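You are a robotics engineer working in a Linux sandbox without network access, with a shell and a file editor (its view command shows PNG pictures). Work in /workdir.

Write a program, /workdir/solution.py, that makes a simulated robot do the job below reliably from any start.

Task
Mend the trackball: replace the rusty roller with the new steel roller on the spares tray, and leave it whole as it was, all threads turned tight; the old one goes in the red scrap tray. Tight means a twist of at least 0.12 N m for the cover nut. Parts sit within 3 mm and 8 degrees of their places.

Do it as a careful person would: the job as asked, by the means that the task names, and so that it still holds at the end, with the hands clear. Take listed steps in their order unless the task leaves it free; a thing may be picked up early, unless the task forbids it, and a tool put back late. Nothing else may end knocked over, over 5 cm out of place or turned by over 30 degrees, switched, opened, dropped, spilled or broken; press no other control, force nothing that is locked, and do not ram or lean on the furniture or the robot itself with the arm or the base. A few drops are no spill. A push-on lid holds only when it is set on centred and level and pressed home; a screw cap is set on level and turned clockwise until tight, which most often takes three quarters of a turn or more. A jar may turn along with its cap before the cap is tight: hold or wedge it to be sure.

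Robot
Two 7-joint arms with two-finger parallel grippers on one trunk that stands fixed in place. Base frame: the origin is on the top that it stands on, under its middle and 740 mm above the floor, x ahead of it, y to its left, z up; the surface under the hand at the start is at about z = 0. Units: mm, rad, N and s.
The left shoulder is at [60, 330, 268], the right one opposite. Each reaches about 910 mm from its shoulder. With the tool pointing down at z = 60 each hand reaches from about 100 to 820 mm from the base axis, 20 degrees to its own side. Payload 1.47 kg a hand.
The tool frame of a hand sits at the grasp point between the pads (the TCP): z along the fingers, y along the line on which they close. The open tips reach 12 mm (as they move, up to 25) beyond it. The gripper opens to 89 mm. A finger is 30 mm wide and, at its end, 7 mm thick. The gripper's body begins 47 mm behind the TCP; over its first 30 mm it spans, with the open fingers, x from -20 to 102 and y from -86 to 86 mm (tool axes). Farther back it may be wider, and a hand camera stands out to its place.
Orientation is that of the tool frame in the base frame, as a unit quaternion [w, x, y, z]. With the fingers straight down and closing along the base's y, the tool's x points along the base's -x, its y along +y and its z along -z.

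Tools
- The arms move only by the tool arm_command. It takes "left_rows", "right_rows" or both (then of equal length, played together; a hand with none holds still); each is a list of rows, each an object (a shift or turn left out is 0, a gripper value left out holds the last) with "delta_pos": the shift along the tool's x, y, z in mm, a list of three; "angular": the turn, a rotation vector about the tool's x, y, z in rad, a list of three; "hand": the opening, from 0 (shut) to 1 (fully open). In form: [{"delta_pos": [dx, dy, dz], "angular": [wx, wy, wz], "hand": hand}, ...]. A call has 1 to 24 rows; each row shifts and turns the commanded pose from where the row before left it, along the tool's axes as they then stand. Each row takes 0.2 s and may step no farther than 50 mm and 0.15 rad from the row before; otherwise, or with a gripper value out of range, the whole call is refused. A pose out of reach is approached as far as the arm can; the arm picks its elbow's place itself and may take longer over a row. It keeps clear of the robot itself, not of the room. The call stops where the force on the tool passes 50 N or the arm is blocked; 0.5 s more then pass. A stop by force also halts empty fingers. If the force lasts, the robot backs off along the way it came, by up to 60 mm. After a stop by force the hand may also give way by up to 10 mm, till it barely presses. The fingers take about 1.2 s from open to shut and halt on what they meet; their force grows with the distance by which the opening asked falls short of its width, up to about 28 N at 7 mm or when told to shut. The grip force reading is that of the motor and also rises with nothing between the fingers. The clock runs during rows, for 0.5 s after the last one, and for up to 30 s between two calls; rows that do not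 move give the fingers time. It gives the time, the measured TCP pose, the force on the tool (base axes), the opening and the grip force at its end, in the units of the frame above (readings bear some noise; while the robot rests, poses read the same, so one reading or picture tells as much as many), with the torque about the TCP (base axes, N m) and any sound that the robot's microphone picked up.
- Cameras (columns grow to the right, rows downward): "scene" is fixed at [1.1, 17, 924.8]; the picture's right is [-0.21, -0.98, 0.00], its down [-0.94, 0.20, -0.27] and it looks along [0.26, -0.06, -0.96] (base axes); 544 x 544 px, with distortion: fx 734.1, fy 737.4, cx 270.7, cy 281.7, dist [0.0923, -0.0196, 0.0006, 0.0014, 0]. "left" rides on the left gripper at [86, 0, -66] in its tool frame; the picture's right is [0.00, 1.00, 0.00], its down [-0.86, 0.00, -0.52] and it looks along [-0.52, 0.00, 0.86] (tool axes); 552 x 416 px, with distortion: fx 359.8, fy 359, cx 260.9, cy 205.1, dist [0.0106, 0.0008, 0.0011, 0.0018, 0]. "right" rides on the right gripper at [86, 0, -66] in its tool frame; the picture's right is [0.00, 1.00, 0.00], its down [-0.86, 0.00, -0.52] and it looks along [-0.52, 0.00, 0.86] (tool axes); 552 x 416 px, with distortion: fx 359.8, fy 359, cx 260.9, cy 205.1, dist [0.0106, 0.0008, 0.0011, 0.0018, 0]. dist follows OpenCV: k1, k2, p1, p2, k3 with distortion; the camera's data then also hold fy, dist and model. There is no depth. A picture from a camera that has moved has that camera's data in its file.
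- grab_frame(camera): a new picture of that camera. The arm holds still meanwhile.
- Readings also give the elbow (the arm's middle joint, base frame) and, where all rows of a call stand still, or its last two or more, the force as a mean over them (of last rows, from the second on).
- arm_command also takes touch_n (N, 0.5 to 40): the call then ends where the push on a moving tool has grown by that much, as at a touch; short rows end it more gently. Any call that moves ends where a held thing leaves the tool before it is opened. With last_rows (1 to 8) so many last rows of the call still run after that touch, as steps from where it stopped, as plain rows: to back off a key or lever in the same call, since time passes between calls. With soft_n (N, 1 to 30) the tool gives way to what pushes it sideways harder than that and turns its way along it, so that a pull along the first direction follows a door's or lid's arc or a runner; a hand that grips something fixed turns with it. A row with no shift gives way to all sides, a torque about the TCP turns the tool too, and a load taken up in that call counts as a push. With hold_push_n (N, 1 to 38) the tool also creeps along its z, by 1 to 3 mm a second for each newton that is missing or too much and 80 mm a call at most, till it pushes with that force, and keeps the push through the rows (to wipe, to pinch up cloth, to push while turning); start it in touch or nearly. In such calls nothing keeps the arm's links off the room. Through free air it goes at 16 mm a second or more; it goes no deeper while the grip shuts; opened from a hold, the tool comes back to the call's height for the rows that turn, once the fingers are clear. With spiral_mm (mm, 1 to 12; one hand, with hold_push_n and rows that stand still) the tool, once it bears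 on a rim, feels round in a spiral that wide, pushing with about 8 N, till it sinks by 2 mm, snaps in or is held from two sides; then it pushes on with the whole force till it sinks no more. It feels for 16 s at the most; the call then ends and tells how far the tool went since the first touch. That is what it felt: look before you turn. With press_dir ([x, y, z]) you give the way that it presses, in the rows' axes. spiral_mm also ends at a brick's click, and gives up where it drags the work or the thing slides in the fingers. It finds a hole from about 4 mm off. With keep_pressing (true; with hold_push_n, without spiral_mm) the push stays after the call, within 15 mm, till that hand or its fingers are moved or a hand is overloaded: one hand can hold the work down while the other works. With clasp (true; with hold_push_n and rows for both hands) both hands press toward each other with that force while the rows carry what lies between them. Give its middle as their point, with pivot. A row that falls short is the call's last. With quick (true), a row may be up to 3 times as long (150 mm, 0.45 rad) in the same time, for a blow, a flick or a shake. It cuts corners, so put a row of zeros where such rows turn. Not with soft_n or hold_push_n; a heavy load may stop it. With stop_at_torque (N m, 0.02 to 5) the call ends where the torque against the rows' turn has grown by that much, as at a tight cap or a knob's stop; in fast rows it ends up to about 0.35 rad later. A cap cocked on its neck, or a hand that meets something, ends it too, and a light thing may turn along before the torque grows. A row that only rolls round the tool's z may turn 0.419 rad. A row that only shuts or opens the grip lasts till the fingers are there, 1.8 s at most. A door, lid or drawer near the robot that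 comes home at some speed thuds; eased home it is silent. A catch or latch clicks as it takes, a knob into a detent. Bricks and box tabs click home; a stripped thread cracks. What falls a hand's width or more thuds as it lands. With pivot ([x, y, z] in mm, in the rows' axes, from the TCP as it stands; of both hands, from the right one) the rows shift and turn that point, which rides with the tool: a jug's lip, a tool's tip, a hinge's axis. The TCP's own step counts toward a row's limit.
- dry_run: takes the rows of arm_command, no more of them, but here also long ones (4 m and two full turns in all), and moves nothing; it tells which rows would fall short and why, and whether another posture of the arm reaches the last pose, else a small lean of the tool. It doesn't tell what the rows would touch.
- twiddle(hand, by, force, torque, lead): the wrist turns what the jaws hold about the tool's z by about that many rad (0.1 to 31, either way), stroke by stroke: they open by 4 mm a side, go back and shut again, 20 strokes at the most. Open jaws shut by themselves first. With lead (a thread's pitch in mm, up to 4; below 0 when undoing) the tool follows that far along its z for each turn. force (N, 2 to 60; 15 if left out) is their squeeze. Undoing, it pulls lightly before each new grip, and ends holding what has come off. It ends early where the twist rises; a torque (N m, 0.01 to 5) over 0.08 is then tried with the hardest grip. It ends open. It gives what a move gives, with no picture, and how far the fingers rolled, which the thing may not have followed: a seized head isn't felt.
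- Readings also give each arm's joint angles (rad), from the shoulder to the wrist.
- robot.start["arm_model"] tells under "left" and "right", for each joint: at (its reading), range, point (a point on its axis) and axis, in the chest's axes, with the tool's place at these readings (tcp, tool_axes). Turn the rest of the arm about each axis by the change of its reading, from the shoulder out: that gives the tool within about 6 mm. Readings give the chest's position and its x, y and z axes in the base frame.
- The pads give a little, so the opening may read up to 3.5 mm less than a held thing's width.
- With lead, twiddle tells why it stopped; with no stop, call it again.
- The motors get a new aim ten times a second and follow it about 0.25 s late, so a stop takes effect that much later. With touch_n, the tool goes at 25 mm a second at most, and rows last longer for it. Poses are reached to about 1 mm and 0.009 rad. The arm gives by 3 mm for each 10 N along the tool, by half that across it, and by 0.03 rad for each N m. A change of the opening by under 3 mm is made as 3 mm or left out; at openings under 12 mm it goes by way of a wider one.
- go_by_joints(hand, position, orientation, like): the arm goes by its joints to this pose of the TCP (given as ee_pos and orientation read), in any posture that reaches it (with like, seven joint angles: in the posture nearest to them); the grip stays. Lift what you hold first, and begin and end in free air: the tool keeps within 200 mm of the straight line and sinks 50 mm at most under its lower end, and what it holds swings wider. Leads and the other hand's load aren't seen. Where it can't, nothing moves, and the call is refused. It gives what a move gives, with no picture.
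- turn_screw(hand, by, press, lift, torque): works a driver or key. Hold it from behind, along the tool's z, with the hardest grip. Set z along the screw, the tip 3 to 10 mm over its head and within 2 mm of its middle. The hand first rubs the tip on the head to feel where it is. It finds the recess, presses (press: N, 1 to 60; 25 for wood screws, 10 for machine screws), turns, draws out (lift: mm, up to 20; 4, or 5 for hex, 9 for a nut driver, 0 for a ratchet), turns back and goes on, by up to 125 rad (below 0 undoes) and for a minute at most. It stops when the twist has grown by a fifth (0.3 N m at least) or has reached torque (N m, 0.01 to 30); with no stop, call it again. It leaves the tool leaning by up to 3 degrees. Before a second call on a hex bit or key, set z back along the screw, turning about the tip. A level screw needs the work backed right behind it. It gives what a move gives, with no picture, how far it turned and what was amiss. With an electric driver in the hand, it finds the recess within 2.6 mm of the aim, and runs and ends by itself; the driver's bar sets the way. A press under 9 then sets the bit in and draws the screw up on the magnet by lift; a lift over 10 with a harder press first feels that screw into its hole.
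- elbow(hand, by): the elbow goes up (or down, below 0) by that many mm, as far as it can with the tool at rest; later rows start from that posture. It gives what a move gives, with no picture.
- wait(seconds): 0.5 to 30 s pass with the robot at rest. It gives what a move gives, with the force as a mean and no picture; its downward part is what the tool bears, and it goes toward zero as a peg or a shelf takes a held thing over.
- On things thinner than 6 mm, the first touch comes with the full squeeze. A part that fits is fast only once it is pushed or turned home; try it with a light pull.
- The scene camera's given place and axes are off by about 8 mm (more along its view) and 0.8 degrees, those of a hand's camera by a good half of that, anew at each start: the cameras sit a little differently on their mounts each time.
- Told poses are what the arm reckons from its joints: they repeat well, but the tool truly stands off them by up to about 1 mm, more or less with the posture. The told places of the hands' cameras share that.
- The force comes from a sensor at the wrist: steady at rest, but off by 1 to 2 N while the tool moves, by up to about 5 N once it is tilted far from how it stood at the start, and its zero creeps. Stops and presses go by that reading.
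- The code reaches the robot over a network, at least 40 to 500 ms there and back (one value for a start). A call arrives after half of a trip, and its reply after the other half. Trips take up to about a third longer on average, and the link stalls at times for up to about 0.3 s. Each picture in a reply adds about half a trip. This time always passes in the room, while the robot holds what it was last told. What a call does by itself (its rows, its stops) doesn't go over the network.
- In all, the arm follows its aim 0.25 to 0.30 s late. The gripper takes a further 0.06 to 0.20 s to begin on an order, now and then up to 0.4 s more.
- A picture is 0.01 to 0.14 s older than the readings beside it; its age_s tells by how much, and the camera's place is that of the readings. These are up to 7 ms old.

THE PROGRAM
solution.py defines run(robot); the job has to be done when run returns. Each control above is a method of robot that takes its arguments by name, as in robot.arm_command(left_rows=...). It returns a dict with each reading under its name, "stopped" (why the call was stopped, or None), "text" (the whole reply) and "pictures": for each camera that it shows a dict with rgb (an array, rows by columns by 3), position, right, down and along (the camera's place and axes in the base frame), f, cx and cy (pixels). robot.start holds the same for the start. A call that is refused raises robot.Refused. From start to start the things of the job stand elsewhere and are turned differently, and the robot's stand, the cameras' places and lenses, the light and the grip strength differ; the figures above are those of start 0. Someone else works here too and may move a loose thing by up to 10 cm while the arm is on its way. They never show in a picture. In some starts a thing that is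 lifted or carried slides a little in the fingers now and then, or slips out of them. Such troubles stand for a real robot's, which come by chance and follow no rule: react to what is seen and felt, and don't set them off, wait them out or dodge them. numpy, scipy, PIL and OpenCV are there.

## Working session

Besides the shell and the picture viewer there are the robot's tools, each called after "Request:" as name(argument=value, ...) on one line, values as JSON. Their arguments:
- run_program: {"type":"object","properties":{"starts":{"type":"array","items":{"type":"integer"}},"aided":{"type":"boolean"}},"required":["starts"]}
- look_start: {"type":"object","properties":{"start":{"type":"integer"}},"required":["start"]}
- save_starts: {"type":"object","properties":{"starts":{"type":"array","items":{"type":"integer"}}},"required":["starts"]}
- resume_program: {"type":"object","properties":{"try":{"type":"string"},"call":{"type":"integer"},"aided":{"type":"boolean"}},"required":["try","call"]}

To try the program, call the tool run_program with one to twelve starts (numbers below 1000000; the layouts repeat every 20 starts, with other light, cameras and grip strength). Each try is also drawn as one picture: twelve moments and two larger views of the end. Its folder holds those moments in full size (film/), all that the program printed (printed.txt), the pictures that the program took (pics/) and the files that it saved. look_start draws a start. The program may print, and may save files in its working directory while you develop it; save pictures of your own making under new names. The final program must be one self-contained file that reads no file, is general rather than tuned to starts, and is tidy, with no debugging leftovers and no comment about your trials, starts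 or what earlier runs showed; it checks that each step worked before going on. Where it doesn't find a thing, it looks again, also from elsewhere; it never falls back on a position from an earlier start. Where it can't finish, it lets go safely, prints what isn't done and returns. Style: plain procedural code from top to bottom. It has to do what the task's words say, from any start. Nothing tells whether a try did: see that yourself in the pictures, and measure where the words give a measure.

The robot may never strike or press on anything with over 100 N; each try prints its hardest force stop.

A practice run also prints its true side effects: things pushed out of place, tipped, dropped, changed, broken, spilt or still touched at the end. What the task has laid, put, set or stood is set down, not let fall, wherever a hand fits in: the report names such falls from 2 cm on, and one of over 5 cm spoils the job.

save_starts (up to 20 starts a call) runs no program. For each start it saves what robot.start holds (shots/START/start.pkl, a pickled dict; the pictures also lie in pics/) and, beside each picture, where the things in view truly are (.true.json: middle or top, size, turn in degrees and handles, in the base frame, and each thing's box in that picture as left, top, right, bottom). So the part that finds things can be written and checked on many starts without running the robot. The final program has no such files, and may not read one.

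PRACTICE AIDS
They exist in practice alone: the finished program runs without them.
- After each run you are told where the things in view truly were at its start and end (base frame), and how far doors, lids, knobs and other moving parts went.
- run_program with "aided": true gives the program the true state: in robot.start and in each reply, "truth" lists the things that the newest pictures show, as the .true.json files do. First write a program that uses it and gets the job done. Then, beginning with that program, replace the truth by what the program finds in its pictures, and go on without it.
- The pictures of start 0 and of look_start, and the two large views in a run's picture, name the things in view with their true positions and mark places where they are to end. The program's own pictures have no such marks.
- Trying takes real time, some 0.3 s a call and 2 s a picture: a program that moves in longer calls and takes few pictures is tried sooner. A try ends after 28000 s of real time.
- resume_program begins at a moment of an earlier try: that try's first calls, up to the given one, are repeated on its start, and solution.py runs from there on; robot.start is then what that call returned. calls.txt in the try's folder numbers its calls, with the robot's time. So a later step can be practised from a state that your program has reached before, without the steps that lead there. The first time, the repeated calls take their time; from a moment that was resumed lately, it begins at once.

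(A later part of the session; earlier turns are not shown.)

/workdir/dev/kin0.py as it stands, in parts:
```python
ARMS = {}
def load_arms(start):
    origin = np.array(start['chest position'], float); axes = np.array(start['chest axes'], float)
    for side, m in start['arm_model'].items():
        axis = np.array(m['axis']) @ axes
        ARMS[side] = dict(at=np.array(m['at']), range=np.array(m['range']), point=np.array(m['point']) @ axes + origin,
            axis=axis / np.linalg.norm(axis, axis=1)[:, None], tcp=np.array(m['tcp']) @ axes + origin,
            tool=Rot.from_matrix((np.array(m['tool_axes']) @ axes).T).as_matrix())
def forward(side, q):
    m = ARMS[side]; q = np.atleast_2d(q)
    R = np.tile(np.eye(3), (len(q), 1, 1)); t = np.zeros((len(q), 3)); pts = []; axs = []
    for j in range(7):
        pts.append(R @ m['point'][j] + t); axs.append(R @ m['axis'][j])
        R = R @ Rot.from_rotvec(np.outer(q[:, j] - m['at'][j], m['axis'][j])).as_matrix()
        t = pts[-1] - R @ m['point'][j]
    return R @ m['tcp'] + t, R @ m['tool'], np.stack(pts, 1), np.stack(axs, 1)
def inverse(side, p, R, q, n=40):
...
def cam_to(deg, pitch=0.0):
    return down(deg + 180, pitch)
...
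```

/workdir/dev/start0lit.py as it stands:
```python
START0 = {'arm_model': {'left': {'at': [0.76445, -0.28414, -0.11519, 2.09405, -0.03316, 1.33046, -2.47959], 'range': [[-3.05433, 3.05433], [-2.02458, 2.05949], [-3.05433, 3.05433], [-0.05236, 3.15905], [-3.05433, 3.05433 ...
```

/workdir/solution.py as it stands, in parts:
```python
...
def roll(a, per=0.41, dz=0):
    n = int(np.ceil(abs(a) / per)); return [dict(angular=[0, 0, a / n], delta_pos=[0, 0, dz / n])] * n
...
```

```bash
cd /workdir; R=runs/016_start2; cat $R/log.txt | grep -v -e ' back' -e 'move' -e 'gap 2[5-9]' | cut -c1-170 | sed 's/aim-p.* F/F/; s/stopped in row/STOP/'
```

```text
220.2 grip: p [225.6 -90.7  65.4] F [0.3, -0.5, 0.2] T [0.09, 0.06, 0.05] gap 18.2 19.9  
      nut ([226.0, -90.0, 44.0], 86.0, 0) [([278.0, -134.0, 22.0], -40.0, 0)] hand 130
LIMIT 0.15 0.04
221.7 tight: p [225.6 -90.6  65.4] F [0.4, -0.6, 0.3] T [0.05, 0.08, -0.05] gap 18.9 19.9 STOP 2 (right hand): the torque grew by th
      nut ([226.0, -90.0, 44.0], 86.0, 0) [([278.0, -134.0, 22.0], -40.0, 0)] hand 130
225.8 grip: p [225.  -90.3  66.3] F [-2.1, 0.4, 0.1] T [0.05, 0.14, -0.03] gap 18.2 20.0  
      nut ([226.0, -90.0, 44.0], 86.0, 0) [([278.0, -134.0, 22.0], -40.0, 0)] hand 130
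LIMIT 0.2 0.04
227.4 tight: p [225.3 -90.7  66.2] F [0.0, -1.0, 0.8] T [0.01, 0.07, -0.02] gap 18.9 20.5 STOP 3 (right hand): the torque grew by th
      nut ([226.0, -90.0, 44.0], 86.0, 0) [([278.0, -134.0, 22.0], -40.0, 0)] hand 129
232.0 grip: p [225.4 -90.5  65.5] F [-1.9, -2.4, 1.0] T [0.03, 0.04, 0.04] gap 18.9 20.0  
      nut ([226.0, -90.0, 44.0], 86.0, 0) [([278.0, -134.0, 22.0], -40.0, 0)] hand 130
LIMIT 0.25 0.04
238.2 tight: p [226.  -89.1  65.5] F [0.6, -1.1, 0.8] T [0.09, 0.05, 0.04] gap 18.9 19.7 STOP 22 (right hand): the torque grew by th
      nut ([227.0, -90.0, 44.0], 85.0, 0) [([279.0, -134.0, 22.0], -40.0, 0)] hand 82
243.3 grip: p [225.6 -89.9  65.7] F [-0.6, -1.6, 0.6] T [0.07, 0.23, 0.05] gap 18.2 19.8  
      nut ([227.0, -90.0, 44.0], 85.0, 0) [([279.0, -134.0, 22.0], -40.0, 0)] hand 130
LIMIT 0.3 0.04
250.6 tight: p [226.1 -89.7  65.6] F [1.0, -0.5, 0.7] T [0.09, 0.07, 0.11] gap 19.5 20.1  
      nut ([227.0, -90.0, 44.0], 85.0, 0) [([279.0, -134.0, 22.0], -40.0, 0)] hand 76
255.8 grip: p [225.5 -89.9  65.5] F [-0.2, -1.4, 1.3] T [0.11, 0.09, 0.0] gap 18.2 20.0  
      nut ([227.0, -90.0, 44.0], 85.0, 0) [([279.0, -134.0, 22.0], -40.0, 0)] hand 130
LIMIT 0.2 0.15
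257.4 tight: p [225.3 -89.7  65.5] F [0.3, -0.4, 0.3] T [0.1, -0.01, 0.04] gap 18.9 20.0 STOP 2 (right hand): the torque grew by the
      nut ([227.0, -90.0, 44.0], 85.0, 0) [([279.0, -134.0, 22.0], -40.0, 0)] hand 128
262.0 grip: p [226.  -90.3  66.3] F [0.2, -0.5, 0.4] T [0.0, 0.07, -0.01] gap 18.2 20.2  
      nut ([227.0, -90.0, 44.0], 85.0, 0) [([279.0, -134.0, 22.0], -40.0, 0)] hand 130
LIMIT 0.3 0.15
266.2 tight: p [226.1 -90.4  65.6] F [0.5, -0.4, 0.3] T [0.04, 0.01, 0.14] gap 18.2 20.0  
      nut ([227.0, -90.0, 44.0], 84.0, 0) [([279.0, -134.0, 22.0], -40.0, 0)] hand 39
273.1 grip: p [226.1 -90.3  66.1] F [0.1, -0.5, 0.4] T [0.02, 0.06, -0.01] gap 18.2 20.0  
      nut ([227.0, -90.0, 44.0], 84.0, 0) [([279.0, -134.0, 22.0], -40.0, 0)] hand 130
LIMIT 0.45 0.15
278.2 tight: p [225.8 -90.4  65.6] F [-2.9, -2.0, 0.3] T [0.05, 0.06, 0.12] gap 18.2 20.2  
      nut ([227.0, -90.0, 44.0], 84.0, 0) [([279.0, -134.0, 22.0], -40.0, 0)] hand 39
285.5 grip: p [225.5 -90.1  66. ] F [0.8, -0.6, 1.1] T [0.14, 0.06, 0.01] gap 18.2 20.0  
      nut ([227.0, -90.0, 44.0], 84.0, 0) [([279.0, -134.0, 22.0], -40.0, 0)] hand 130
LIMIT 0.3 0.41
287.9 tight: p [225.4 -90.7  65.9] F [1.3, -2.2, 0.9] T [0.05, 0.05, 0.05] gap 18.2 20.0  
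      nut ([227.0, -90.0, 44.0], 84.0, 0) [([279.0, -134.0, 22.0], -40.0, 0)] hand 39
293.4 grip: p [225.5 -90.2  65.8] F [2.4, 0.1, 0.3] T [0.04, 0.11, -0.05] gap 19.8 19.7  
      nut ([227.0, -90.0, 44.0], 84.0, 0) [([278.0, -134.0, 22.0], -40.0, 0)] hand 100
UNDO 0.08
295.0 undo: p [225.5 -90.2  65.8] F [1.6, 0.0, 0.3] T [0.06, 0.14, 0.04] gap 19.8 20.0 STOP 2 (right hand): the torque grew by the a
      nut ([227.0, -90.0, 44.0], 84.0, 0) [([278.0, -134.0, 22.0], -40.0, 0)] hand 101
299.3 grip: p [225.7 -90.2  65.8] F [0.8, -0.4, 0.7] T [0.04, 0.08, 0.02] gap 19.8 20.1  
      nut ([227.0, -90.0, 44.0], 84.0, 0) [([278.0, -134.0, 22.0], -40.0, 0)] hand 100
UNDO 0.12
301.0 undo: p [225.6 -90.3  65.7] F [1.2, -0.1, 0.3] T [0.05, 0.13, 0.08] gap 19.8 20.1 STOP 3 (right hand): the torque grew by the 
      nut ([227.0, -90.0, 44.0], 84.0, 0) [([278.0, -134.0, 22.0], -40.0, 0)] hand 103
305.3 grip: p [225.6 -90.2  65.6] F [0.6, -0.6, 0.7] T [0.07, 0.09, -0.04] gap 19.5 19.6  
      nut ([227.0, -90.0, 44.0], 84.0, 0) [([278.0, -134.0, 22.0], -40.0, 0)] hand 100
UNDO 0.16
309.8 undo: p [225.6 -90.4  65.6] F [0.7, -0.4, 0.3] T [0.11, 0.11, 0.02] gap 18.9 20.2 STOP 16 (right hand): the torque grew by the
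      nut ([227.0, -90.0, 44.0], 86.0, 0) [([278.0, -134.0, 22.0], -40.0, 0)] hand 133
314.9 grip: p [225.5 -90.3  65.7] F [-0.8, -0.6, 0.3] T [0.06, 0.06, -0.03] gap 19.5 19.9  
      nut ([227.0, -90.0, 44.0], 86.0, 0) [([278.0, -134.0, 22.0], -40.0, 0)] hand 100
UNDO 0.2
321.7 undo: p [225.7 -90.5  65.8] F [0.8, -0.3, 0.7] T [-0.05, 0.09, 0.0] gap 18.9 19.7  
      nut ([227.0, -90.0, 44.0], 107.0, 0) [([278.0, -134.0, 22.0], -40.0, 0)] hand 155
329.5 grip: p [ 329.1 -176.6   66. ] F [0.9, -0.2, 0.6] T [0.04, 0.08, -0.05] gap 19.2 20.2  
      nut ([330.0, -178.0, 44.0], -40.0, 0) [([278.0, -134.0, 22.0], -40.0, 0)] hand 100
UNDO original 0.06
335.9 undo: p [ 328.4 -177.3   65.9] F [-1.7, -2.9, 3.0] T [-0.09, 0.21, -0.02] gap 18.2 20.5  
      nut ([330.0, -178.0, 44.0], 19.0, 0) [([278.0, -134.0, 22.0], -40.0, 0)] hand 155
_finger_force: 0.1
left_joint angles: [0.038, -0.503, -0.023, 1.803, -0.012, 1.84, -2.484]
left_elbow: [-35.0, 335.1, 549.9]
right_ee_pos: [328.6, -176.9, 64.9]
right_orientation: [0.001, 0.893, -0.45, 0.0]
right_wrist_force: [0.8, -0.5, 0.3]
right_mean force: [0.79, -0.22, 0.46]
right_wrist_torque: [0.06, 0.1, 0.0]
right_finger_gap: 30.7
right_finger_force: 0.0
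right_joint angles: [0.178, -0.22, 0.37, 2.806, 0.148, 0.548, 1.346]
right_elbow: [41.0, -314.0, 564.9]
chest position: [0.0, -0.2, 268.0]
chest axes: [[1.0, 0.0, 0.0], [0.0, 1.0, 0.0], [0.0, 0.0, 1.0]]
fingers rolled: 3.002
strokes: 4
      nut ([330.0, -178.0, 44.0], -54.0, 0) [([278.0, -134.0, 22.0], -40.0, 0)] hand -53
```

```bash
cd /workdir; cat > dev/t4.py <<'E'
exec(open('dev/lib1.py').read()); exec(open('dev/kin0.py').read()); exec(open('dev/start0lit.py').read())
load_arms(START0)
rng=np.random.default_rng(0)
lo,hi=ARMS['right']['range'].T
for p in [(300,-100,320),(300,-100,120),(170,-172,66),(116,-243,28),(53,-205,28),(57,-187,28),(394,163,33),(170,250,30),(424,-259,28)]:
    p=np.array(p,float); b=np.arctan2(p[1]+330,p[0]-60)
    R=cam_to(np.degrees(b))
    seeds=np.array([b,-0.1,0,2.6,2.8,-0.6,0])+rng.normal(size=(300,7))*[.5,.3,.5,.3,.3,.3,2]
    q,ok=inverse('right',p,R,np.clip(seeds,lo,hi))
    q=q[ok&(q[:,5]<0)&(q[:,4]>0)]
    if not len(q): print(p,'none'); continue
    _,_,pts,_=forward('right',q)
    for q5 in (2.9,2.6,2.2):
        i=np.argmin(np.abs(q[:,4]-q5)+0.05*np.abs(q[:,2]))
        print(p,q[i],'wrist',pts[i,4].round(),'elbow',pts[i,3].round())
E
python dev/t4.py
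```

```text
[ 300. -100.  320.] [ 2.509 -0.246 -1.509  1.769  2.892 -1.394 -2.858] wrist [338. -34. 567.] elbow [ 146. -328.  553.]
[ 300. -100.  320.] [ 2.624 -0.573 -1.31   1.807  2.589 -1.51  -2.507] wrist [313. -25. 567.] elbow [ 213. -359.  522.]
[ 300. -100.  320.] [ 2.746 -0.831 -1.178  1.848  2.387 -1.658 -2.261] wrist [294. -24. 567.] elbow [ 266. -363.  480.]
[ 300. -100.  120.] [ 0.075  0.252  0.798  2.15   2.897 -0.829 -2.882] wrist [339. -35. 367.] elbow [ 166. -284.  543.]
[ 300. -100.  120.] [ 2.874 -0.437 -1.868  2.18   2.6   -0.902 -2.57 ] wrist [318. -26. 367.] elbow [ 206. -318.  527.]
[ 300. -100.  120.] [ 2.76  -0.83  -1.551  2.249  2.198 -1.146 -2.17 ] wrist [287. -25. 367.] elbow [ 280. -362.  467.]
[ 170. -172.   66.] [ 1.949 -0.167 -0.881  2.7    2.899 -0.562 -2.822] wrist [192. -99. 313.] elbow [ 104. -330.  563.]
[ 170. -172.   66.] [ 2.316 -0.33  -1.13   2.734  2.613 -0.62  -2.454] wrist [164. -96. 313.] elbow [ 145. -352.  553.]
[ 170. -172.   66.] [ 2.567 -0.698 -1.238  2.814  2.204 -0.852 -1.952] wrist [ 128. -109.  313.] elbow [ 234. -384.  504.]
[ 116. -243.   28.] [ 1.514 -0.266 -0.352  3.017  2.898 -0.386 -2.741] wrist [ 129. -168.  275.] elbow [  77. -361.  564.]
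[ 116. -243.   28.] [ 1.991 -0.374 -0.648  3.06   2.599 -0.441 -2.264] wrist [  93. -171.  275.] elbow [ 117. -379.  556.]
[ 116. -243.   28.] [ 2.42  -0.649 -0.921  3.149  2.212 -0.644 -1.71 ] wrist [  58. -193.  275.] elbow [ 202. -399.  521.]
[  53. -205.   28.] [ 2.226 -0.192 -0.468  2.941  2.908 -0.381 -2.786] wrist [  23. -135.  275.] elbow [  85. -323.  565.]
[  53. -205.   28.] [ 2.701 -0.298 -0.793  2.981  2.611 -0.426 -2.347] wrist [  -4. -155.  275.] elbow [ 122. -318.  559.]
[  53. -205.   28.] [ 3.054 -0.538 -1.011  3.061  2.235 -0.585 -1.836] wrist [ -21. -189.  275.] elbow [ 190. -297.  534.]
[  57. -187.   28.] [ 2.382 -0.146 -0.67   2.882  2.899 -0.385 -2.79 ] wrist [  29. -116.  275.] elbow [  84. -308.  564.]
[  57. -187.   28.] [ 2.815 -0.264 -0.969  2.921  2.598 -0.428 -2.368] wrist [   3. -134.  275.] elbow [ 119. -304.  559.]
[  57. -187.   28.] [ 3.054 -0.459 -1.101  2.986  2.277 -0.546 -1.947] wrist [ -14. -161.  275.] elbow [ 172. -293.  541.]
[394. 163.  33.] none
[170. 250.  30.] none
[ 424. -259.   28.] [-0.04   0.491  0.31   2.038  2.901 -0.646 -2.905] wrist [ 493. -227.  275.] elbow [ 243. -321.  503.]
[ 424. -259.   28.] [-0.318  0.561  0.684  2.068  2.591 -0.698 -2.608] wrist [ 481. -209.  275.] elbow [ 251. -358.  495.]
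[ 424. -259.   28.] [-0.614  0.77   1.105  2.131  2.188 -0.868 -2.25 ] wrist [ 459. -192.  275.] elbow [ 268. -419.  462.]
```

```bash
cd /workdir; cat > dev/t4.py <<'E'
exec(open('dev/lib1.py').read()); exec(open('dev/kin0.py').read()); exec(open('dev/start0lit.py').read())
load_arms(START0)
rng=np.random.default_rng(0)
lo,hi=ARMS['right']['range'].T
for p in [(190,-168,66),(170,-172,66),(156,-173,66),(130,-190,66),(173,-239,28),(180,-170,28)]:
    p=np.array(p,float); b=np.arctan2(p[1]+330,p[0]-60)
    R=cam_to(np.degrees(b))
    seeds=np.array([b,-1,0,3,0,1,0])+rng.normal(size=(1000,7))*[.7,.5,.8,.1,.8,.5,.5]
    q,ok=inverse('right',p,R,np.clip(seeds,lo,hi))
    q=q[ok&(q[:,5]>0)]
    if not len(q): print(p,'none'); continue
    _,_,pts,_=forward('right',q)
    for q4 in (3.13,3.09,3.03):
      for sg in (1,-1):
        m=np.where((q[:,3]<q4)&(sg*q[:,4]>0))[0]
        if not len(m): continue
        i=m[np.argmax(pts[m,3,2])]
        print(p,q4,q[i],'wrist',pts[i,4].round(),'elbow',pts[i,3].round(),pts[i,2].round())
E
python dev/t4.py; cat runs/008_start17/log.txt | cut -c1-220 | head -40; cat dev/e6.py
```

```text
[ 190. -168.   66.] 3.13 [ 0.63  -0.721  0.414  3.129  0.408  0.732 -0.257] wrist [ 129. -213.  313.] elbow [ -79. -406.  520.] [ -96. -444.  488.]
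[ 190. -168.   66.] 3.13 [ 1.154 -0.719 -0.404  3.13  -0.398  0.73   0.253] wrist [ 159. -237.  313.] elbow [  16. -482.  520.] [ -18. -507.  489.]
[ 190. -168.   66.] 3.09 [ 0.301 -0.873  0.865  3.089  0.833  0.908 -0.543] wrist [ 119. -194.  313.] elbow [-145. -352.  482.] [-154. -397.  456.]
[ 190. -168.   66.] 3.09 [ 1.489 -0.872 -0.863  3.089 -0.832  0.907  0.544] wrist [ 180. -243.  313.] elbow [  84. -535.  483.] [  42. -554.  457.]
[ 190. -168.   66.] 3.03 [-0.049 -1.414  1.261  3.029  1.246  1.449 -0.835] wrist [ 114. -173.  313.] elbow [-224. -266.  330.] [-229. -316.  314.]
[ 190. -168.   66.] 3.03 [ 1.845 -1.428 -1.265  3.028 -1.252  1.463  0.842] wrist [ 203. -243.  313.] elbow [ 186. -594.  326.] [ 139. -609.  310.]
[ 170. -172.   66.] 3.13 [ 0.373 -1.025  0.916  3.13   0.91   1.033 -0.578] wrist [ 100. -201.  313.] elbow [-173. -377.  447.] [-173. -421.  420.]
[ 170. -172.   66.] 3.13 [ 1.554 -1.025 -0.915  3.13  -0.91   1.032  0.58 ] wrist [ 168. -248.  313.] elbow [  98. -565.  448.] [  56. -580.  420.]
[ 170. -172.   66.] 3.09 [ 0.143 -1.364  1.189  3.09   1.179  1.384 -0.77 ] wrist [  95. -187.  313.] elbow [-227. -322.  347.] [-224. -371.  328.]
[ 170. -172.   66.] 3.09 [ 1.785 -1.365 -1.189  3.089 -1.18   1.385  0.773] wrist [ 182. -247.  313.] elbow [ 168. -596.  347.] [ 121. -610.  328.]
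[ 156. -173.   66.] 3.13 [ 0.272 -1.364  1.15   3.124  1.146  1.371 -0.733] wrist [  83. -195.  313.] elbow [-225. -360.  349.] [-216. -407.  328.]
[ 156. -173.   66.] 3.13 [ 1.752 -1.323 -1.124  3.127 -1.12   1.329  0.717] wrist [ 169. -248.  313.] elbow [ 157. -595.  362.] [ 112. -609.  340.]
[ 156. -173.   66.] 3.09 [ 0.085 -1.883  1.35   3.089  1.367  1.894 -0.883] wrist [  81. -184.  313.] elbow [-226. -303.  189.] [-218. -354.  178.]
[ 156. -173.   66.] 3.09 [ 1.969 -1.91  -1.356  3.088 -1.375  1.921  0.891] wrist [ 182. -245.  313.] elbow [ 216. -568.  181.] [ 167. -585.  171.]
[ 130. -190.   66.] none
[ 173. -239.   28.] none
[ 180. -170.   28.] 3.13 [ 0.333 -0.645  0.973  3.129  0.96   0.652 -0.578] wrist [ 109. -196.  275.] elbow [ -98. -339.  520.] [-106. -388.  502.]
[ 180. -170.   28.] 3.13 [ 1.519 -0.642 -0.967  3.13  -0.954  0.648  0.576] wrist [ 175. -246.  275.] elbow [  96. -484.  521.] [  51. -505.  503.]
[ 180. -170.   28.] 3.09 [ 0.098 -0.97   1.306  3.088  1.271  0.984 -0.768] wrist [ 105. -182.  275.] elbow [-177. -303.  445.] [-180. -354.  434.]
[ 180. -170.   28.] 3.09 [ 1.75  -0.948 -1.293  3.09  -1.258  0.963  0.763] wrist [ 189. -245.  275.] elbow [ 151. -547.  451.] [ 103. -564.  439.]
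def run(robot):
    note(robot.start); load_arms(robot.start)
    ql = robot.start['left_joint angles']
    by_joints(robot, 'left', [0, -0.5, 0, 1.8, 0, 1.84, np.sign(ql[6]) * 2.5])
    h = 'right'
    by_joints(robot, h, [0.7, -0.4, 0, 2.2, 0, 1.34, 0])
    snap(robot, 'scene'); snap(robot, h)
    for n in truth(robot.start, 'cover nut'):
        c = np.array(n['centre']); head = np.degrees(np.arctan2(c[1] + 330, c[0] - 60))
        if np.hypot(c[0], c[1]) < 260: head = min(head, 45)
        brief(move(robot, h, [c[0], c[1], 150], cam_to(head), hand=0.33))
        brief(move(robot, h, [c[0], c[1], 80], cam_to(head)))
        p, R = pose(h)
        r = robot.dry_run(right_rows=[dict(delta_pos=[0, 0, 14])] + [dict(angular=[0, 0, 0.15])] * 22); print('  +', r['text'])
        r = robot.dry_run(right_rows=[dict(delta_pos=[0, 0, 14])] + [dict(angular=[0, 0, -0.15])] * 22); print('  -', r['text'])
        brief(move(robot, h, [c[0], c[1], 150], cam_to(head)))cat: runs/008_start17/log.txt: No such file or directory
```

```bash
mkdir -p /workdir/src; cd /workdir; cat > src/a_head.py <<'E'
"""Mend the trackball with the right arm: open it, swap the rusty roller, close it again.

A pose is [x, y, z, yaw, pitch, roll] in the base frame (mm, degrees). The hand's pose is that of
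its TCP with x toward its camera and z back up the tool, so an upright hand has no pitch or roll.
"""
from types import SimpleNamespace

import cv2
import numpy as np
from scipy.optimize import least_squares
from scipy.spatial.transform import Rotation

FLIP = np.array([1.0, -1.0, -1.0])  # hand axes <-> tool axes
SHOULDER = np.array([60.0, -330.0, 268.0])
MIDDLE = np.array([270.0, -70.0])  # well clear of the mast and of both arms' feet
MAP_X, MAP_Y = np.meshgrid(np.arange(0.0, 560, 2), np.arange(-480.0, 340, 2), indexing='ij')

job = SimpleNamespace()


class Trouble(Exception):
    """A step did not work out; it is tried again after a new look."""


E
cat > src/b_geom.py <<'E'
# ---------------------------------------------------------------- poses

def pose(*values):
    flat = np.hstack(values).astype(float)
    return np.pad(flat, (0, 6 - len(flat)))


def axes(poses):
    return Rotation.from_euler('ZYX', poses[..., 3:], degrees=True).as_matrix()


def pose_of(position, matrix):
    return pose(position, Rotation.from_matrix(matrix).as_euler('ZYX', degrees=True))


def compose(a, b):
    return pose_of(a[:3] + axes(a) @ b[:3], axes(a) @ axes(b))


def invert(a):
    return pose_of(-axes(a).T @ a[:3], axes(a).T)


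def placed(poses, points):
    """Points of a body in the base frame, for one pose or for many."""
    return poses[..., None, :3] + points @ np.swapaxes(axes(poses), -1, -2)


def raised(a, by):
    return a + pose(0, 0, by)


def toward(degrees):
    return np.stack([np.cos(np.radians(degrees)), np.sin(np.radians(degrees)), 0 * degrees], -1)


def wrap(degrees, period=360):
    return (degrees + period / 2) % period - period / 2


def bearing(a):
    return np.degrees(np.arctan2(a[..., 1] - SHOULDER[1], a[..., 0] - SHOULDER[0]))


def distance(a, b):
    return np.hypot(a[..., 0] - b[..., 0], a[..., 1] - b[..., 1])


E
cat > src/c_move.py <<'E'
# ---------------------------------------------------------------- moving

def hand():
    """The measured pose of the hand, with its yaw counted as the wrist is wound."""
    w, x, y, z = job.now['right_orientation']
    now = pose_of(job.now['right_ee_pos'], Rotation.from_quat([x, y, z, w]).as_matrix() * FLIP)
    wound = bearing(now) - np.degrees(job.now['right_joint angles'][6])
    now[3] = wound + wrap(now[3] - wound)
    return now


def gap():
    return job.now['right_finger_gap']


def play(rows, **options):
    """Run rows and tell whether they were stopped."""
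    for first in range(0, len(rows), 24):
        job.now = job.robot.arm_command(right_rows=rows[first:first + 24], **options)
        if job.now['stopped']:
            return True
    return False


def steps(path, step, turn):
    """Poses along a path, at most step mm and turn degrees apart."""
    poses = [path[0]]
    for a, b in zip(path, path[1:]):
        count = max(np.linalg.norm(b[:3] - a[:3]) / step, np.abs(b[3:] - a[3:]).sum() / turn)
        if count > 1e-6:
            poses.extend(np.linspace(a, b, int(np.ceil(count)) + 1)[1:])
    return np.array(poses)


def rows_along(path, step, turn=8.0):
    poses = steps(path, step, turn)
    return [dict(delta_pos=(FLIP * (axes(a).T @ (b[:3] - a[:3]))).tolist(),
                 angular=(FLIP * Rotation.from_matrix(axes(a).T @ axes(b)).as_rotvec()).tolist())
            for a, b in zip(poses, poses[1:])]


def move(goal, step=20, **options):
    """Go straight to a pose near by."""
    now = hand()
    goal = pose(goal[:3], now[3] + wrap(goal[3] - now[3]), goal[4:])
    return play(rows_along([now, goal], step) or [{}], **options)


def jaws(opening):
    play([dict(hand=min(1.0, opening / 89))])


def hand_points():
    """Points on the outside of the fingers, the gripper, its camera and the wrist."""
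    half = gap() / 2
    fingers = [[x, side * (half + out), z] for x in (-15, 15) for side in (-1, 1)
               for out, z in ((7, -25), (16, 0), (32, 25))]
    body = [[x, side * (half + 42), z] for x in (-22, 30) for side in (-1, 1) for z in (47, 110)]
    camera = [[x, y, z] for x in (65, 104) for y in (-25, 25) for z in (47, 95)]
    wrist = [toward(a) * 55 + [0, 0, z] for a in np.arange(0, 360, 45) for z in (170, 250, 310)]
    return np.array(fingers + body + camera + wrist, float)


def headroom(points):
    """The distance of points from the tall things: the leaflet, the mast and the arms' feet."""
    z = points[..., 2]
    edge, slant = job.leaflet
    ahead = edge + slant * points[..., 1] + 0.36 * np.minimum(z, 265) - points[..., 0]
    mast = distance(points, np.zeros(2)) - np.where(z < 200, 62, 40)
    feet = np.hypot(points[..., 0] - SHOULDER[0], np.abs(points[..., 1]) + SHOULDER[1])
    feet = np.maximum(feet - np.where(z < 20, 66, 58), z - 340)
    return np.minimum(np.maximum(ahead, z - 265), np.minimum(mast, feet))


def wrist_room(poses):
    """How far the arm is from being folded shut at these poses (mm at the wrist)."""
    up = axes(poses)[..., 2]
    arm = poses[..., :3] + 247 * up - SHOULDER
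    along = (arm * up).sum(-1)
    across = np.linalg.norm(arm - along[..., None] * up, axis=-1)
    return np.hypot(along, across - 76) - 140


def fits(poses):
    """Whether the arm can take these poses with the hand and its load clear of tall things."""
    points = placed(poses, np.vstack([hand_points(), job.load]))
    return ((headroom(points).min(-1) > 6) & (wrist_room(poses) > 0)
            & (np.abs(wrap(poses[..., 3] - bearing(poses))) < 150))


def in_reach(path):
    return 'short' not in job.robot.dry_run(right_rows=rows_along(path, 400, 60) or [{}])['text']


def route(goal, height):
    """A clear path up to a height, across and down to the goal, or None."""
    now = hand()
    goal = pose(goal[:3], bearing(goal) + wrap(goal[3] - bearing(goal)), goal[4:])
    for z in (height, height + 60, 200, 320):
        start, end = raised(now, max(0, z - now[2])), raised(goal, max(0, z - goal[2]))
        middle = pose(MIDDLE, max(start[2], end[2]))
        for vias in ([], [pose(middle[:3], (start[3] + end[3]) / 2)],
                     [pose(middle[:3], start[3]), pose(middle[:3], end[3])]):
            path = [now, start, *vias, end, goal]
            if fits(steps(path[1:-1], 15, 8)).all():
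                return path
    return None


def travel(goals, height, descent=0, step=30):
    """Go above the first of the goals from which the hand can also sink by descent; return it."""
    for goal in goals:
        if not fits(np.array([goal, raised(goal, descent)])).all():
            continue
        path = route(raised(goal, descent), height)
        if path is not None and in_reach(path + [raised(path[-1], -descent)]):
            if play(rows_along(path, step) + [{}]):
                raise Trouble('the arm was stopped on its way')
            return goal
    raise Trouble('no way to get there')


def park_arms():
    """Fold the left arm up out of the way and bring the right one over the work."""
    for side, goal, joints in (('left', pose(351, 330, 470, 0), [0, -0.5, 0, 1.8, 0, 1.84, 0]),
                               ('right', pose(337, -97, 320, 40), [0.7, -0.4, 0, 2.2, 0, 1.34, 0])):
        if side == 'left':
            joints[6] = float(np.copysign(2.5, job.now['left_joint angles'][6]))
            goal[3] = -np.degrees(joints[6])
        x, y, z, w = Rotation.from_matrix(axes(goal) * FLIP).as_quat()
        job.now = job.robot.go_by_joints(hand=side, position=goal[:3].tolist(),
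                                         orientation=[w, x, y, z], like=joints)


E
cat > dev/collect.py <<'E'
import pickle
np.set_printoptions(precision=1, suppress=True, linewidth=200)
def log(*a):
    with open('log.txt', 'a') as f: print(*a, file=f)
SHOTS = []
def shot(tag):
    r = job.robot.grab_frame(camera='right')
    SHOTS.append(dict(tag=tag, pic=r['pictures']['right'], truth=r.get('truth'), hand=hand(), gap=gap()))
    log(tag, job.now['time_s'], hand(), job.now['right_joint angles'], job.now['right_elbow'])
    return r['truth']
def viewpoint(target, heading, pitch, away):
    h = pose(0, 0, 0, heading, pitch)
    h[:3] = target[:3] - axes(h) @ (np.array([86, 0, 66]) + away * np.array([-0.47, 0, -0.883]))
    return h
def run(robot):
    job.robot, job.now, job.load, job.leaflet = robot, robot.start, np.zeros((0, 3)), (340, 0)
    park_arms()
    T = list(robot.start['truth'])
    for k, g in enumerate([pose(330, -250, 320, 0, -20), pose(330, -40, 320, 0, -20), pose(330, 170, 320, 0, -20), pose(200, 30, 320, 70, -10), pose(200, -170, 320, 70, -10)]):
        travel([g], 320, step=45); T += shot(f's{k}')
    t = {t['name']: t for t in T}
    L = t['leaflet']; a = L['yaw'] + 90
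    e = np.array(L['centre']) - 96.5 * toward(np.float64(a)); s = -np.tan(np.radians(a))
    job.leaflet = (e[0] - s * e[1], s)
    c = pose(t['trackball cover']['centre'][:2], 38)
    b = bearing(c)
    for k, (hs, pitch, away) in enumerate([((-120, -100, -80, -60), 0, 230), ((-40, -20), -20, 230), ((40, 20, 0), 5, 210), ((120, 100, 80, 60, 40), 0, 230)]):
        try:
            travel([viewpoint(c, b + h, pitch, away) for h in hs], 110, step=45); shot(f'c{k}')
        except Trouble as e: log('c', k, e)
    c = pose(t['steel roller']['centre']); b = bearing(c)
    for k, hs in enumerate([(-50, -30, -10, -70), (50, 30, 70, 10)]):
        try:
            travel([viewpoint(c, b + h, p, away) for away in (170, 220) for p in (-10, 0, 15) for h in hs], 110, step=45); shot(f'r{k}')
        except Trouble as e: log('r', k, e)
    c = pose(t['scrap tray']['centre']); b = bearing(c)
    travel([viewpoint(c, b + h, -10, 220) for h in (0, 30, -30, 60)], 110, step=45); shot('t')
    travel([pose(300, -20, 250, 0, 45)], 200); shot('mast')
    pickle.dump(SHOTS, open('shots.pkl', 'wb'))
E
cat src/a_head.py src/b_geom.py src/c_move.py dev/collect.py > solution.py; python -c "import solution"
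```

```text
(no output)
```

Request:
run_program(starts=[25,29,33,35,23,36], aided=true)

```text
start 25: the program crashed; ended at 14 s after 10 calls; force stops 0; side effects: pressed on wallx+ with the arm or base; picture: runs/017_start25/film.png
truly, at the start (base frame, mm): trackball case middle [314.0, -99.0, 22.0], turned -124.0 degrees; steel roller middle [342.0, -307.0, 15.0], turned 39.0 degrees; ball middle [314.0, -99.0, 41.0], turned -124.0 degrees; trackball cover middle [314.0, -99.0, 46.0], turned -124.0 degrees; cover nut middle [352.0, -43.0, 44.0], turned -124.0 degrees; cover nut middle [275.0, -155.0, 44.0], turned -124.0 degrees; red scrap tray top [373.0, 94.0, 4.0], turned 73.0 degrees; scrap tray middle [373.0, 94.0, 12.0], turned -107.0 degrees; leaflet middle [559.0, -95.0, 133.0], turned -91.0 degrees; spares tray middle [272.0, -339.0, 8.0], turned -93.0 degrees
truly, at the end (base frame, mm): trackball case middle [314.0, -99.0, 22.0], turned -124.0 degrees; ball middle [314.0, -99.0, 41.0], turned -124.0 degrees; trackball cover middle [314.0, -99.0, 46.0], turned -124.0 degrees; cover nut middle [352.0, -43.0, 44.0], turned -124.0 degrees; cover nut middle [275.0, -155.0, 44.0], turned -124.0 degrees; red scrap tray top [373.0, 94.0, 4.0], turned 73.0 degrees; scrap tray middle [373.0, 94.0, 12.0], turned -107.0 degrees; leaflet middle [559.0, -95.0, 133.0], turned -91.0 degrees
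Traceback (most recent call last):
  File "solution.py", line 226, in run
    travel([g], 320, step=45); T += shot(f's{k}')
    ~~~~~~^^^^^^^^^^^^^^^^^^^
  File "solution.py", line 190, in travel
    raise Trouble('the arm was stopped on its way')
<run_path>.Trouble: the arm was stopped on its way

start 29: the program crashed; ended at 14 s after 9 calls; force stops 0; side effects: pressed on wallx+ with the arm or base; picture: runs/017_start29/film.png
truly, at the start (base frame, mm): trackball case middle [168.0, -48.0, 22.0], turned -112.0 degrees; steel roller middle [304.0, -277.0, 17.0], turned -157.0 degrees; ball middle [168.0, -48.0, 41.0], turned -112.0 degrees; trackball cover middle [168.0, -48.0, 46.0], turned -112.0 degrees; cover nut middle [194.0, 15.0, 44.0], turned -112.0 degrees; cover nut middle [143.0, -111.0, 44.0], turned -112.0 degrees; red scrap tray top [354.0, 62.0, 4.0], turned 72.0 degrees; leaflet middle [564.0, -106.0, 133.0], turned -92.0 degrees; scrap tray middle [354.0, 62.0, 12.0], turned -108.0 degrees; spares tray middle [258.0, -312.0, 8.0], turned -75.0 degrees
truly, at the end (base frame, mm): trackball case middle [168.0, -48.0, 22.0], turned -112.0 degrees; steel roller middle [304.0, -277.0, 17.0], turned -157.0 degrees; ball middle [168.0, -48.0, 41.0], turned -112.0 degrees; trackball cover middle [168.0, -48.0, 46.0], turned -112.0 degrees; cover nut middle [194.0, 15.0, 44.0], turned -112.0 degrees; cover nut middle [143.0, -111.0, 44.0], turned -112.0 degrees; red scrap tray top [354.0, 62.0, 4.0], turned 72.0 degrees; scrap tray middle [354.0, 62.0, 12.0], turned -108.0 degrees; leaflet middle [564.0, -106.0, 133.0], turned -92.0 degrees; spares tray middle [258.0, -312.0, 8.0], turned -75.0 degrees
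Traceback (most recent call last):
  File "solution.py", line 226, in run
    travel([g], 320, step=45); T += shot(f's{k}')
    ~~~~~~^^^^^^^^^^^^^^^^^^^
  File "solution.py", line 192, in travel
    raise Trouble('no way to get there')
<run_path>.Trouble: no way to get there

start 33: the program crashed; ended at 12 s after 9 calls; force stops 0; side effects: none; picture: runs/017_start33/film.png
truly, at the start (base frame, mm): trackball case middle [213.0, -139.0, 22.0], turned -71.0 degrees; steel roller middle [53.0, -205.0, 8.0], turned -135.0 degrees; ball middle [213.0, -139.0, 41.0], turned -71.0 degrees; trackball cover middle [213.0, -139.0, 46.0], turned -71.0 degrees; cover nut middle [191.0, -75.0, 44.0], turned -71.0 degrees; cover nut middle [235.0, -204.0, 44.0], turned -71.0 degrees; red scrap tray top [259.0, 112.0, 4.0], turned 95.0 degrees; leaflet middle [456.0, -132.0, 133.0], turned -93.0 degrees; spares tray middle [192.0, -361.0, 8.0], turned -89.0 degrees; scrap tray middle [259.0, 112.0, 12.0], turned -85.0 degrees
truly, at the end (base frame, mm): trackball case middle [213.0, -139.0, 22.0], turned -71.0 degrees; steel roller middle [53.0, -205.0, 8.0], turned -135.0 degrees; ball middle [213.0, -139.0, 41.0], turned -71.0 degrees; trackball cover middle [213.0, -139.0, 46.0], turned -71.0 degrees; cover nut middle [191.0, -75.0, 44.0], turned -71.0 degrees; cover nut middle [235.0, -204.0, 44.0], turned -71.0 degrees; red scrap tray top [259.0, 112.0, 4.0], turned 95.0 degrees; leaflet middle [456.0, -132.0, 133.0], turned -93.0 degrees; scrap tray middle [259.0, 112.0, 12.0], turned -85.0 degrees
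Traceback (most recent call last):
  File "solution.py", line 226, in run
    travel([g], 320, step=45); T += shot(f's{k}')
    ~~~~~~^^^^^^^^^^^^^^^^^^^
  File "solution.py", line 192, in travel
    raise Trouble('no way to get there')
<run_path>.Trouble: no way to get there

start 35: the program crashed; ended at 12 s after 9 calls; force stops 0; side effects: none; picture: runs/017_start35/film.png
truly, at the start (base frame, mm): trackball case middle [212.0, -104.0, 22.0], turned -137.0 degrees; steel roller middle [57.0, -187.0, 8.0], turned -54.0 degrees; ball middle [212.0, -104.0, 41.0], turned -137.0 degrees; trackball cover middle [212.0, -104.0, 46.0], turned -137.0 degrees; cover nut middle [261.0, -58.0, 44.0], turned -137.0 degrees; cover nut middle [162.0, -151.0, 44.0], turned -137.0 degrees; red scrap tray top [346.0, 125.0, 4.0], turned 90.0 degrees; leaflet middle [537.0, -119.0, 133.0], turned -92.0 degrees; spares tray middle [303.0, -367.0, 8.0], turned -80.0 degrees; scrap tray middle [346.0, 125.0, 12.0], turned -90.0 degrees
truly, at the end (base frame, mm): trackball case middle [212.0, -104.0, 22.0], turned -137.0 degrees; steel roller middle [57.0, -187.0, 8.0], turned -54.0 degrees; ball middle [212.0, -104.0, 41.0], turned -137.0 degrees; trackball cover middle [212.0, -104.0, 46.0], turned -137.0 degrees; cover nut middle [261.0, -58.0, 44.0], turned -137.0 degrees; cover nut middle [162.0, -151.0, 44.0], turned -137.0 degrees; red scrap tray top [346.0, 125.0, 4.0], turned 90.0 degrees; leaflet middle [537.0, -119.0, 133.0], turned -92.0 degrees; scrap tray middle [346.0, 125.0, 12.0], turned -90.0 degrees
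Traceback (most recent call last):
  File "solution.py", line 226, in run
    travel([g], 320, step=45); T += shot(f's{k}')
    ~~~~~~^^^^^^^^^^^^^^^^^^^
  File "solution.py", line 192, in travel
    raise Trouble('no way to get there')
<run_path>.Trouble: no way to get there

start 23: the program crashed; ended at 52 s after 39 calls; force stops 0; side effects: none; picture: runs/017_start23/film.png
truly, at the start (base frame, mm): trackball case middle [285.0, -74.0, 22.0], turned -78.0 degrees; steel roller middle [116.0, -243.0, 8.0], turned -18.0 degrees; ball middle [285.0, -74.0, 41.0], turned -78.0 degrees; trackball cover middle [285.0, -74.0, 46.0], turned -78.0 degrees; cover nut middle [271.0, -7.0, 44.0], turned -78.0 degrees; cover nut middle [299.0, -141.0, 44.0], turned -78.0 degrees; red scrap tray top [312.0, 167.0, 4.0], turned 86.0 degrees; leaflet middle [514.0, -33.0, 133.0], turned -91.0 degrees; scrap tray middle [312.0, 167.0, 12.0], turned -94.0 degrees; spares tray middle [253.0, -307.0, 8.0], turned -70.0 degrees
truly, at the end (base frame, mm): trackball case middle [285.0, -74.0, 22.0], turned -78.0 degrees; ball middle [285.0, -74.0, 41.0], turned -78.0 degrees; trackball cover middle [285.0, -74.0, 46.0], turned -78.0 degrees; cover nut middle [271.0, -7.0, 44.0], turned -78.0 degrees; cover nut middle [299.0, -141.0, 44.0], turned -78.0 degrees; red scrap tray top [312.0, 167.0, 4.0], turned 86.0 degrees; scrap tray middle [312.0, 167.0, 12.0], turned -94.0 degrees; leaflet middle [514.0, -33.0, 133.0], turned -91.0 degrees
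Traceback (most recent call last):
  File "solution.py", line 244, in run
    travel([pose(300, -20, 250, 0, 45)], 200); shot('mast')
    ~~~~~~^^^^^^^^^^^^^^^^^^^^^^^^^^^^^^^^^^^
  File "solution.py", line 192, in travel
    raise Trouble('no way to get there')
<run_path>.Trouble: no way to get there

start 36: the program crashed; ended at 12 s after 9 calls; force stops 0; side effects: none; picture: runs/017_start36/film.png
truly, at the start (base frame, mm): trackball case middle [302.0, -108.0, 22.0], turned -58.0 degrees; steel roller middle [424.0, -259.0, 8.0], turned 132.0 degrees; ball middle [302.0, -108.0, 41.0], turned -58.0 degrees; trackball cover middle [302.0, -108.0, 46.0], turned -58.0 degrees; cover nut middle [266.0, -51.0, 44.0], turned -58.0 degrees; cover nut middle [339.0, -166.0, 44.0], turned -58.0 degrees; red scrap tray top [348.0, 104.0, 4.0], turned 117.0 degrees; scrap tray middle [348.0, 104.0, 12.0], turned -63.0 degrees; leaflet middle [568.0, -144.0, 133.0], turned -87.0 degrees; spares tray middle [245.0, -370.0, 8.0], turned -83.0 degrees
truly, at the end (base frame, mm): trackball case middle [302.0, -108.0, 22.0], turned -58.0 degrees; steel roller middle [424.0, -259.0, 8.0], turned 132.0 degrees; ball middle [302.0, -108.0, 41.0], turned -58.0 degrees; trackball cover middle [302.0, -108.0, 46.0], turned -58.0 degrees; cover nut middle [266.0, -51.0, 44.0], turned -58.0 degrees; cover nut middle [339.0, -166.0, 44.0], turned -58.0 degrees; red scrap tray top [348.0, 104.0, 4.0], turned 117.0 degrees; scrap tray middle [348.0, 104.0, 12.0], turned -63.0 degrees; leaflet middle [568.0, -144.0, 133.0], turned -87.0 degrees
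Traceback (most recent call last):
  File "solution.py", line 226, in run
    travel([g], 320, step=45); T += shot(f's{k}')
    ~~~~~~^^^^^^^^^^^^^^^^^^^
  File "solution.py", line 192, in travel
    raise Trouble('no way to get there')
<run_path>.Trouble: no way to get there
```

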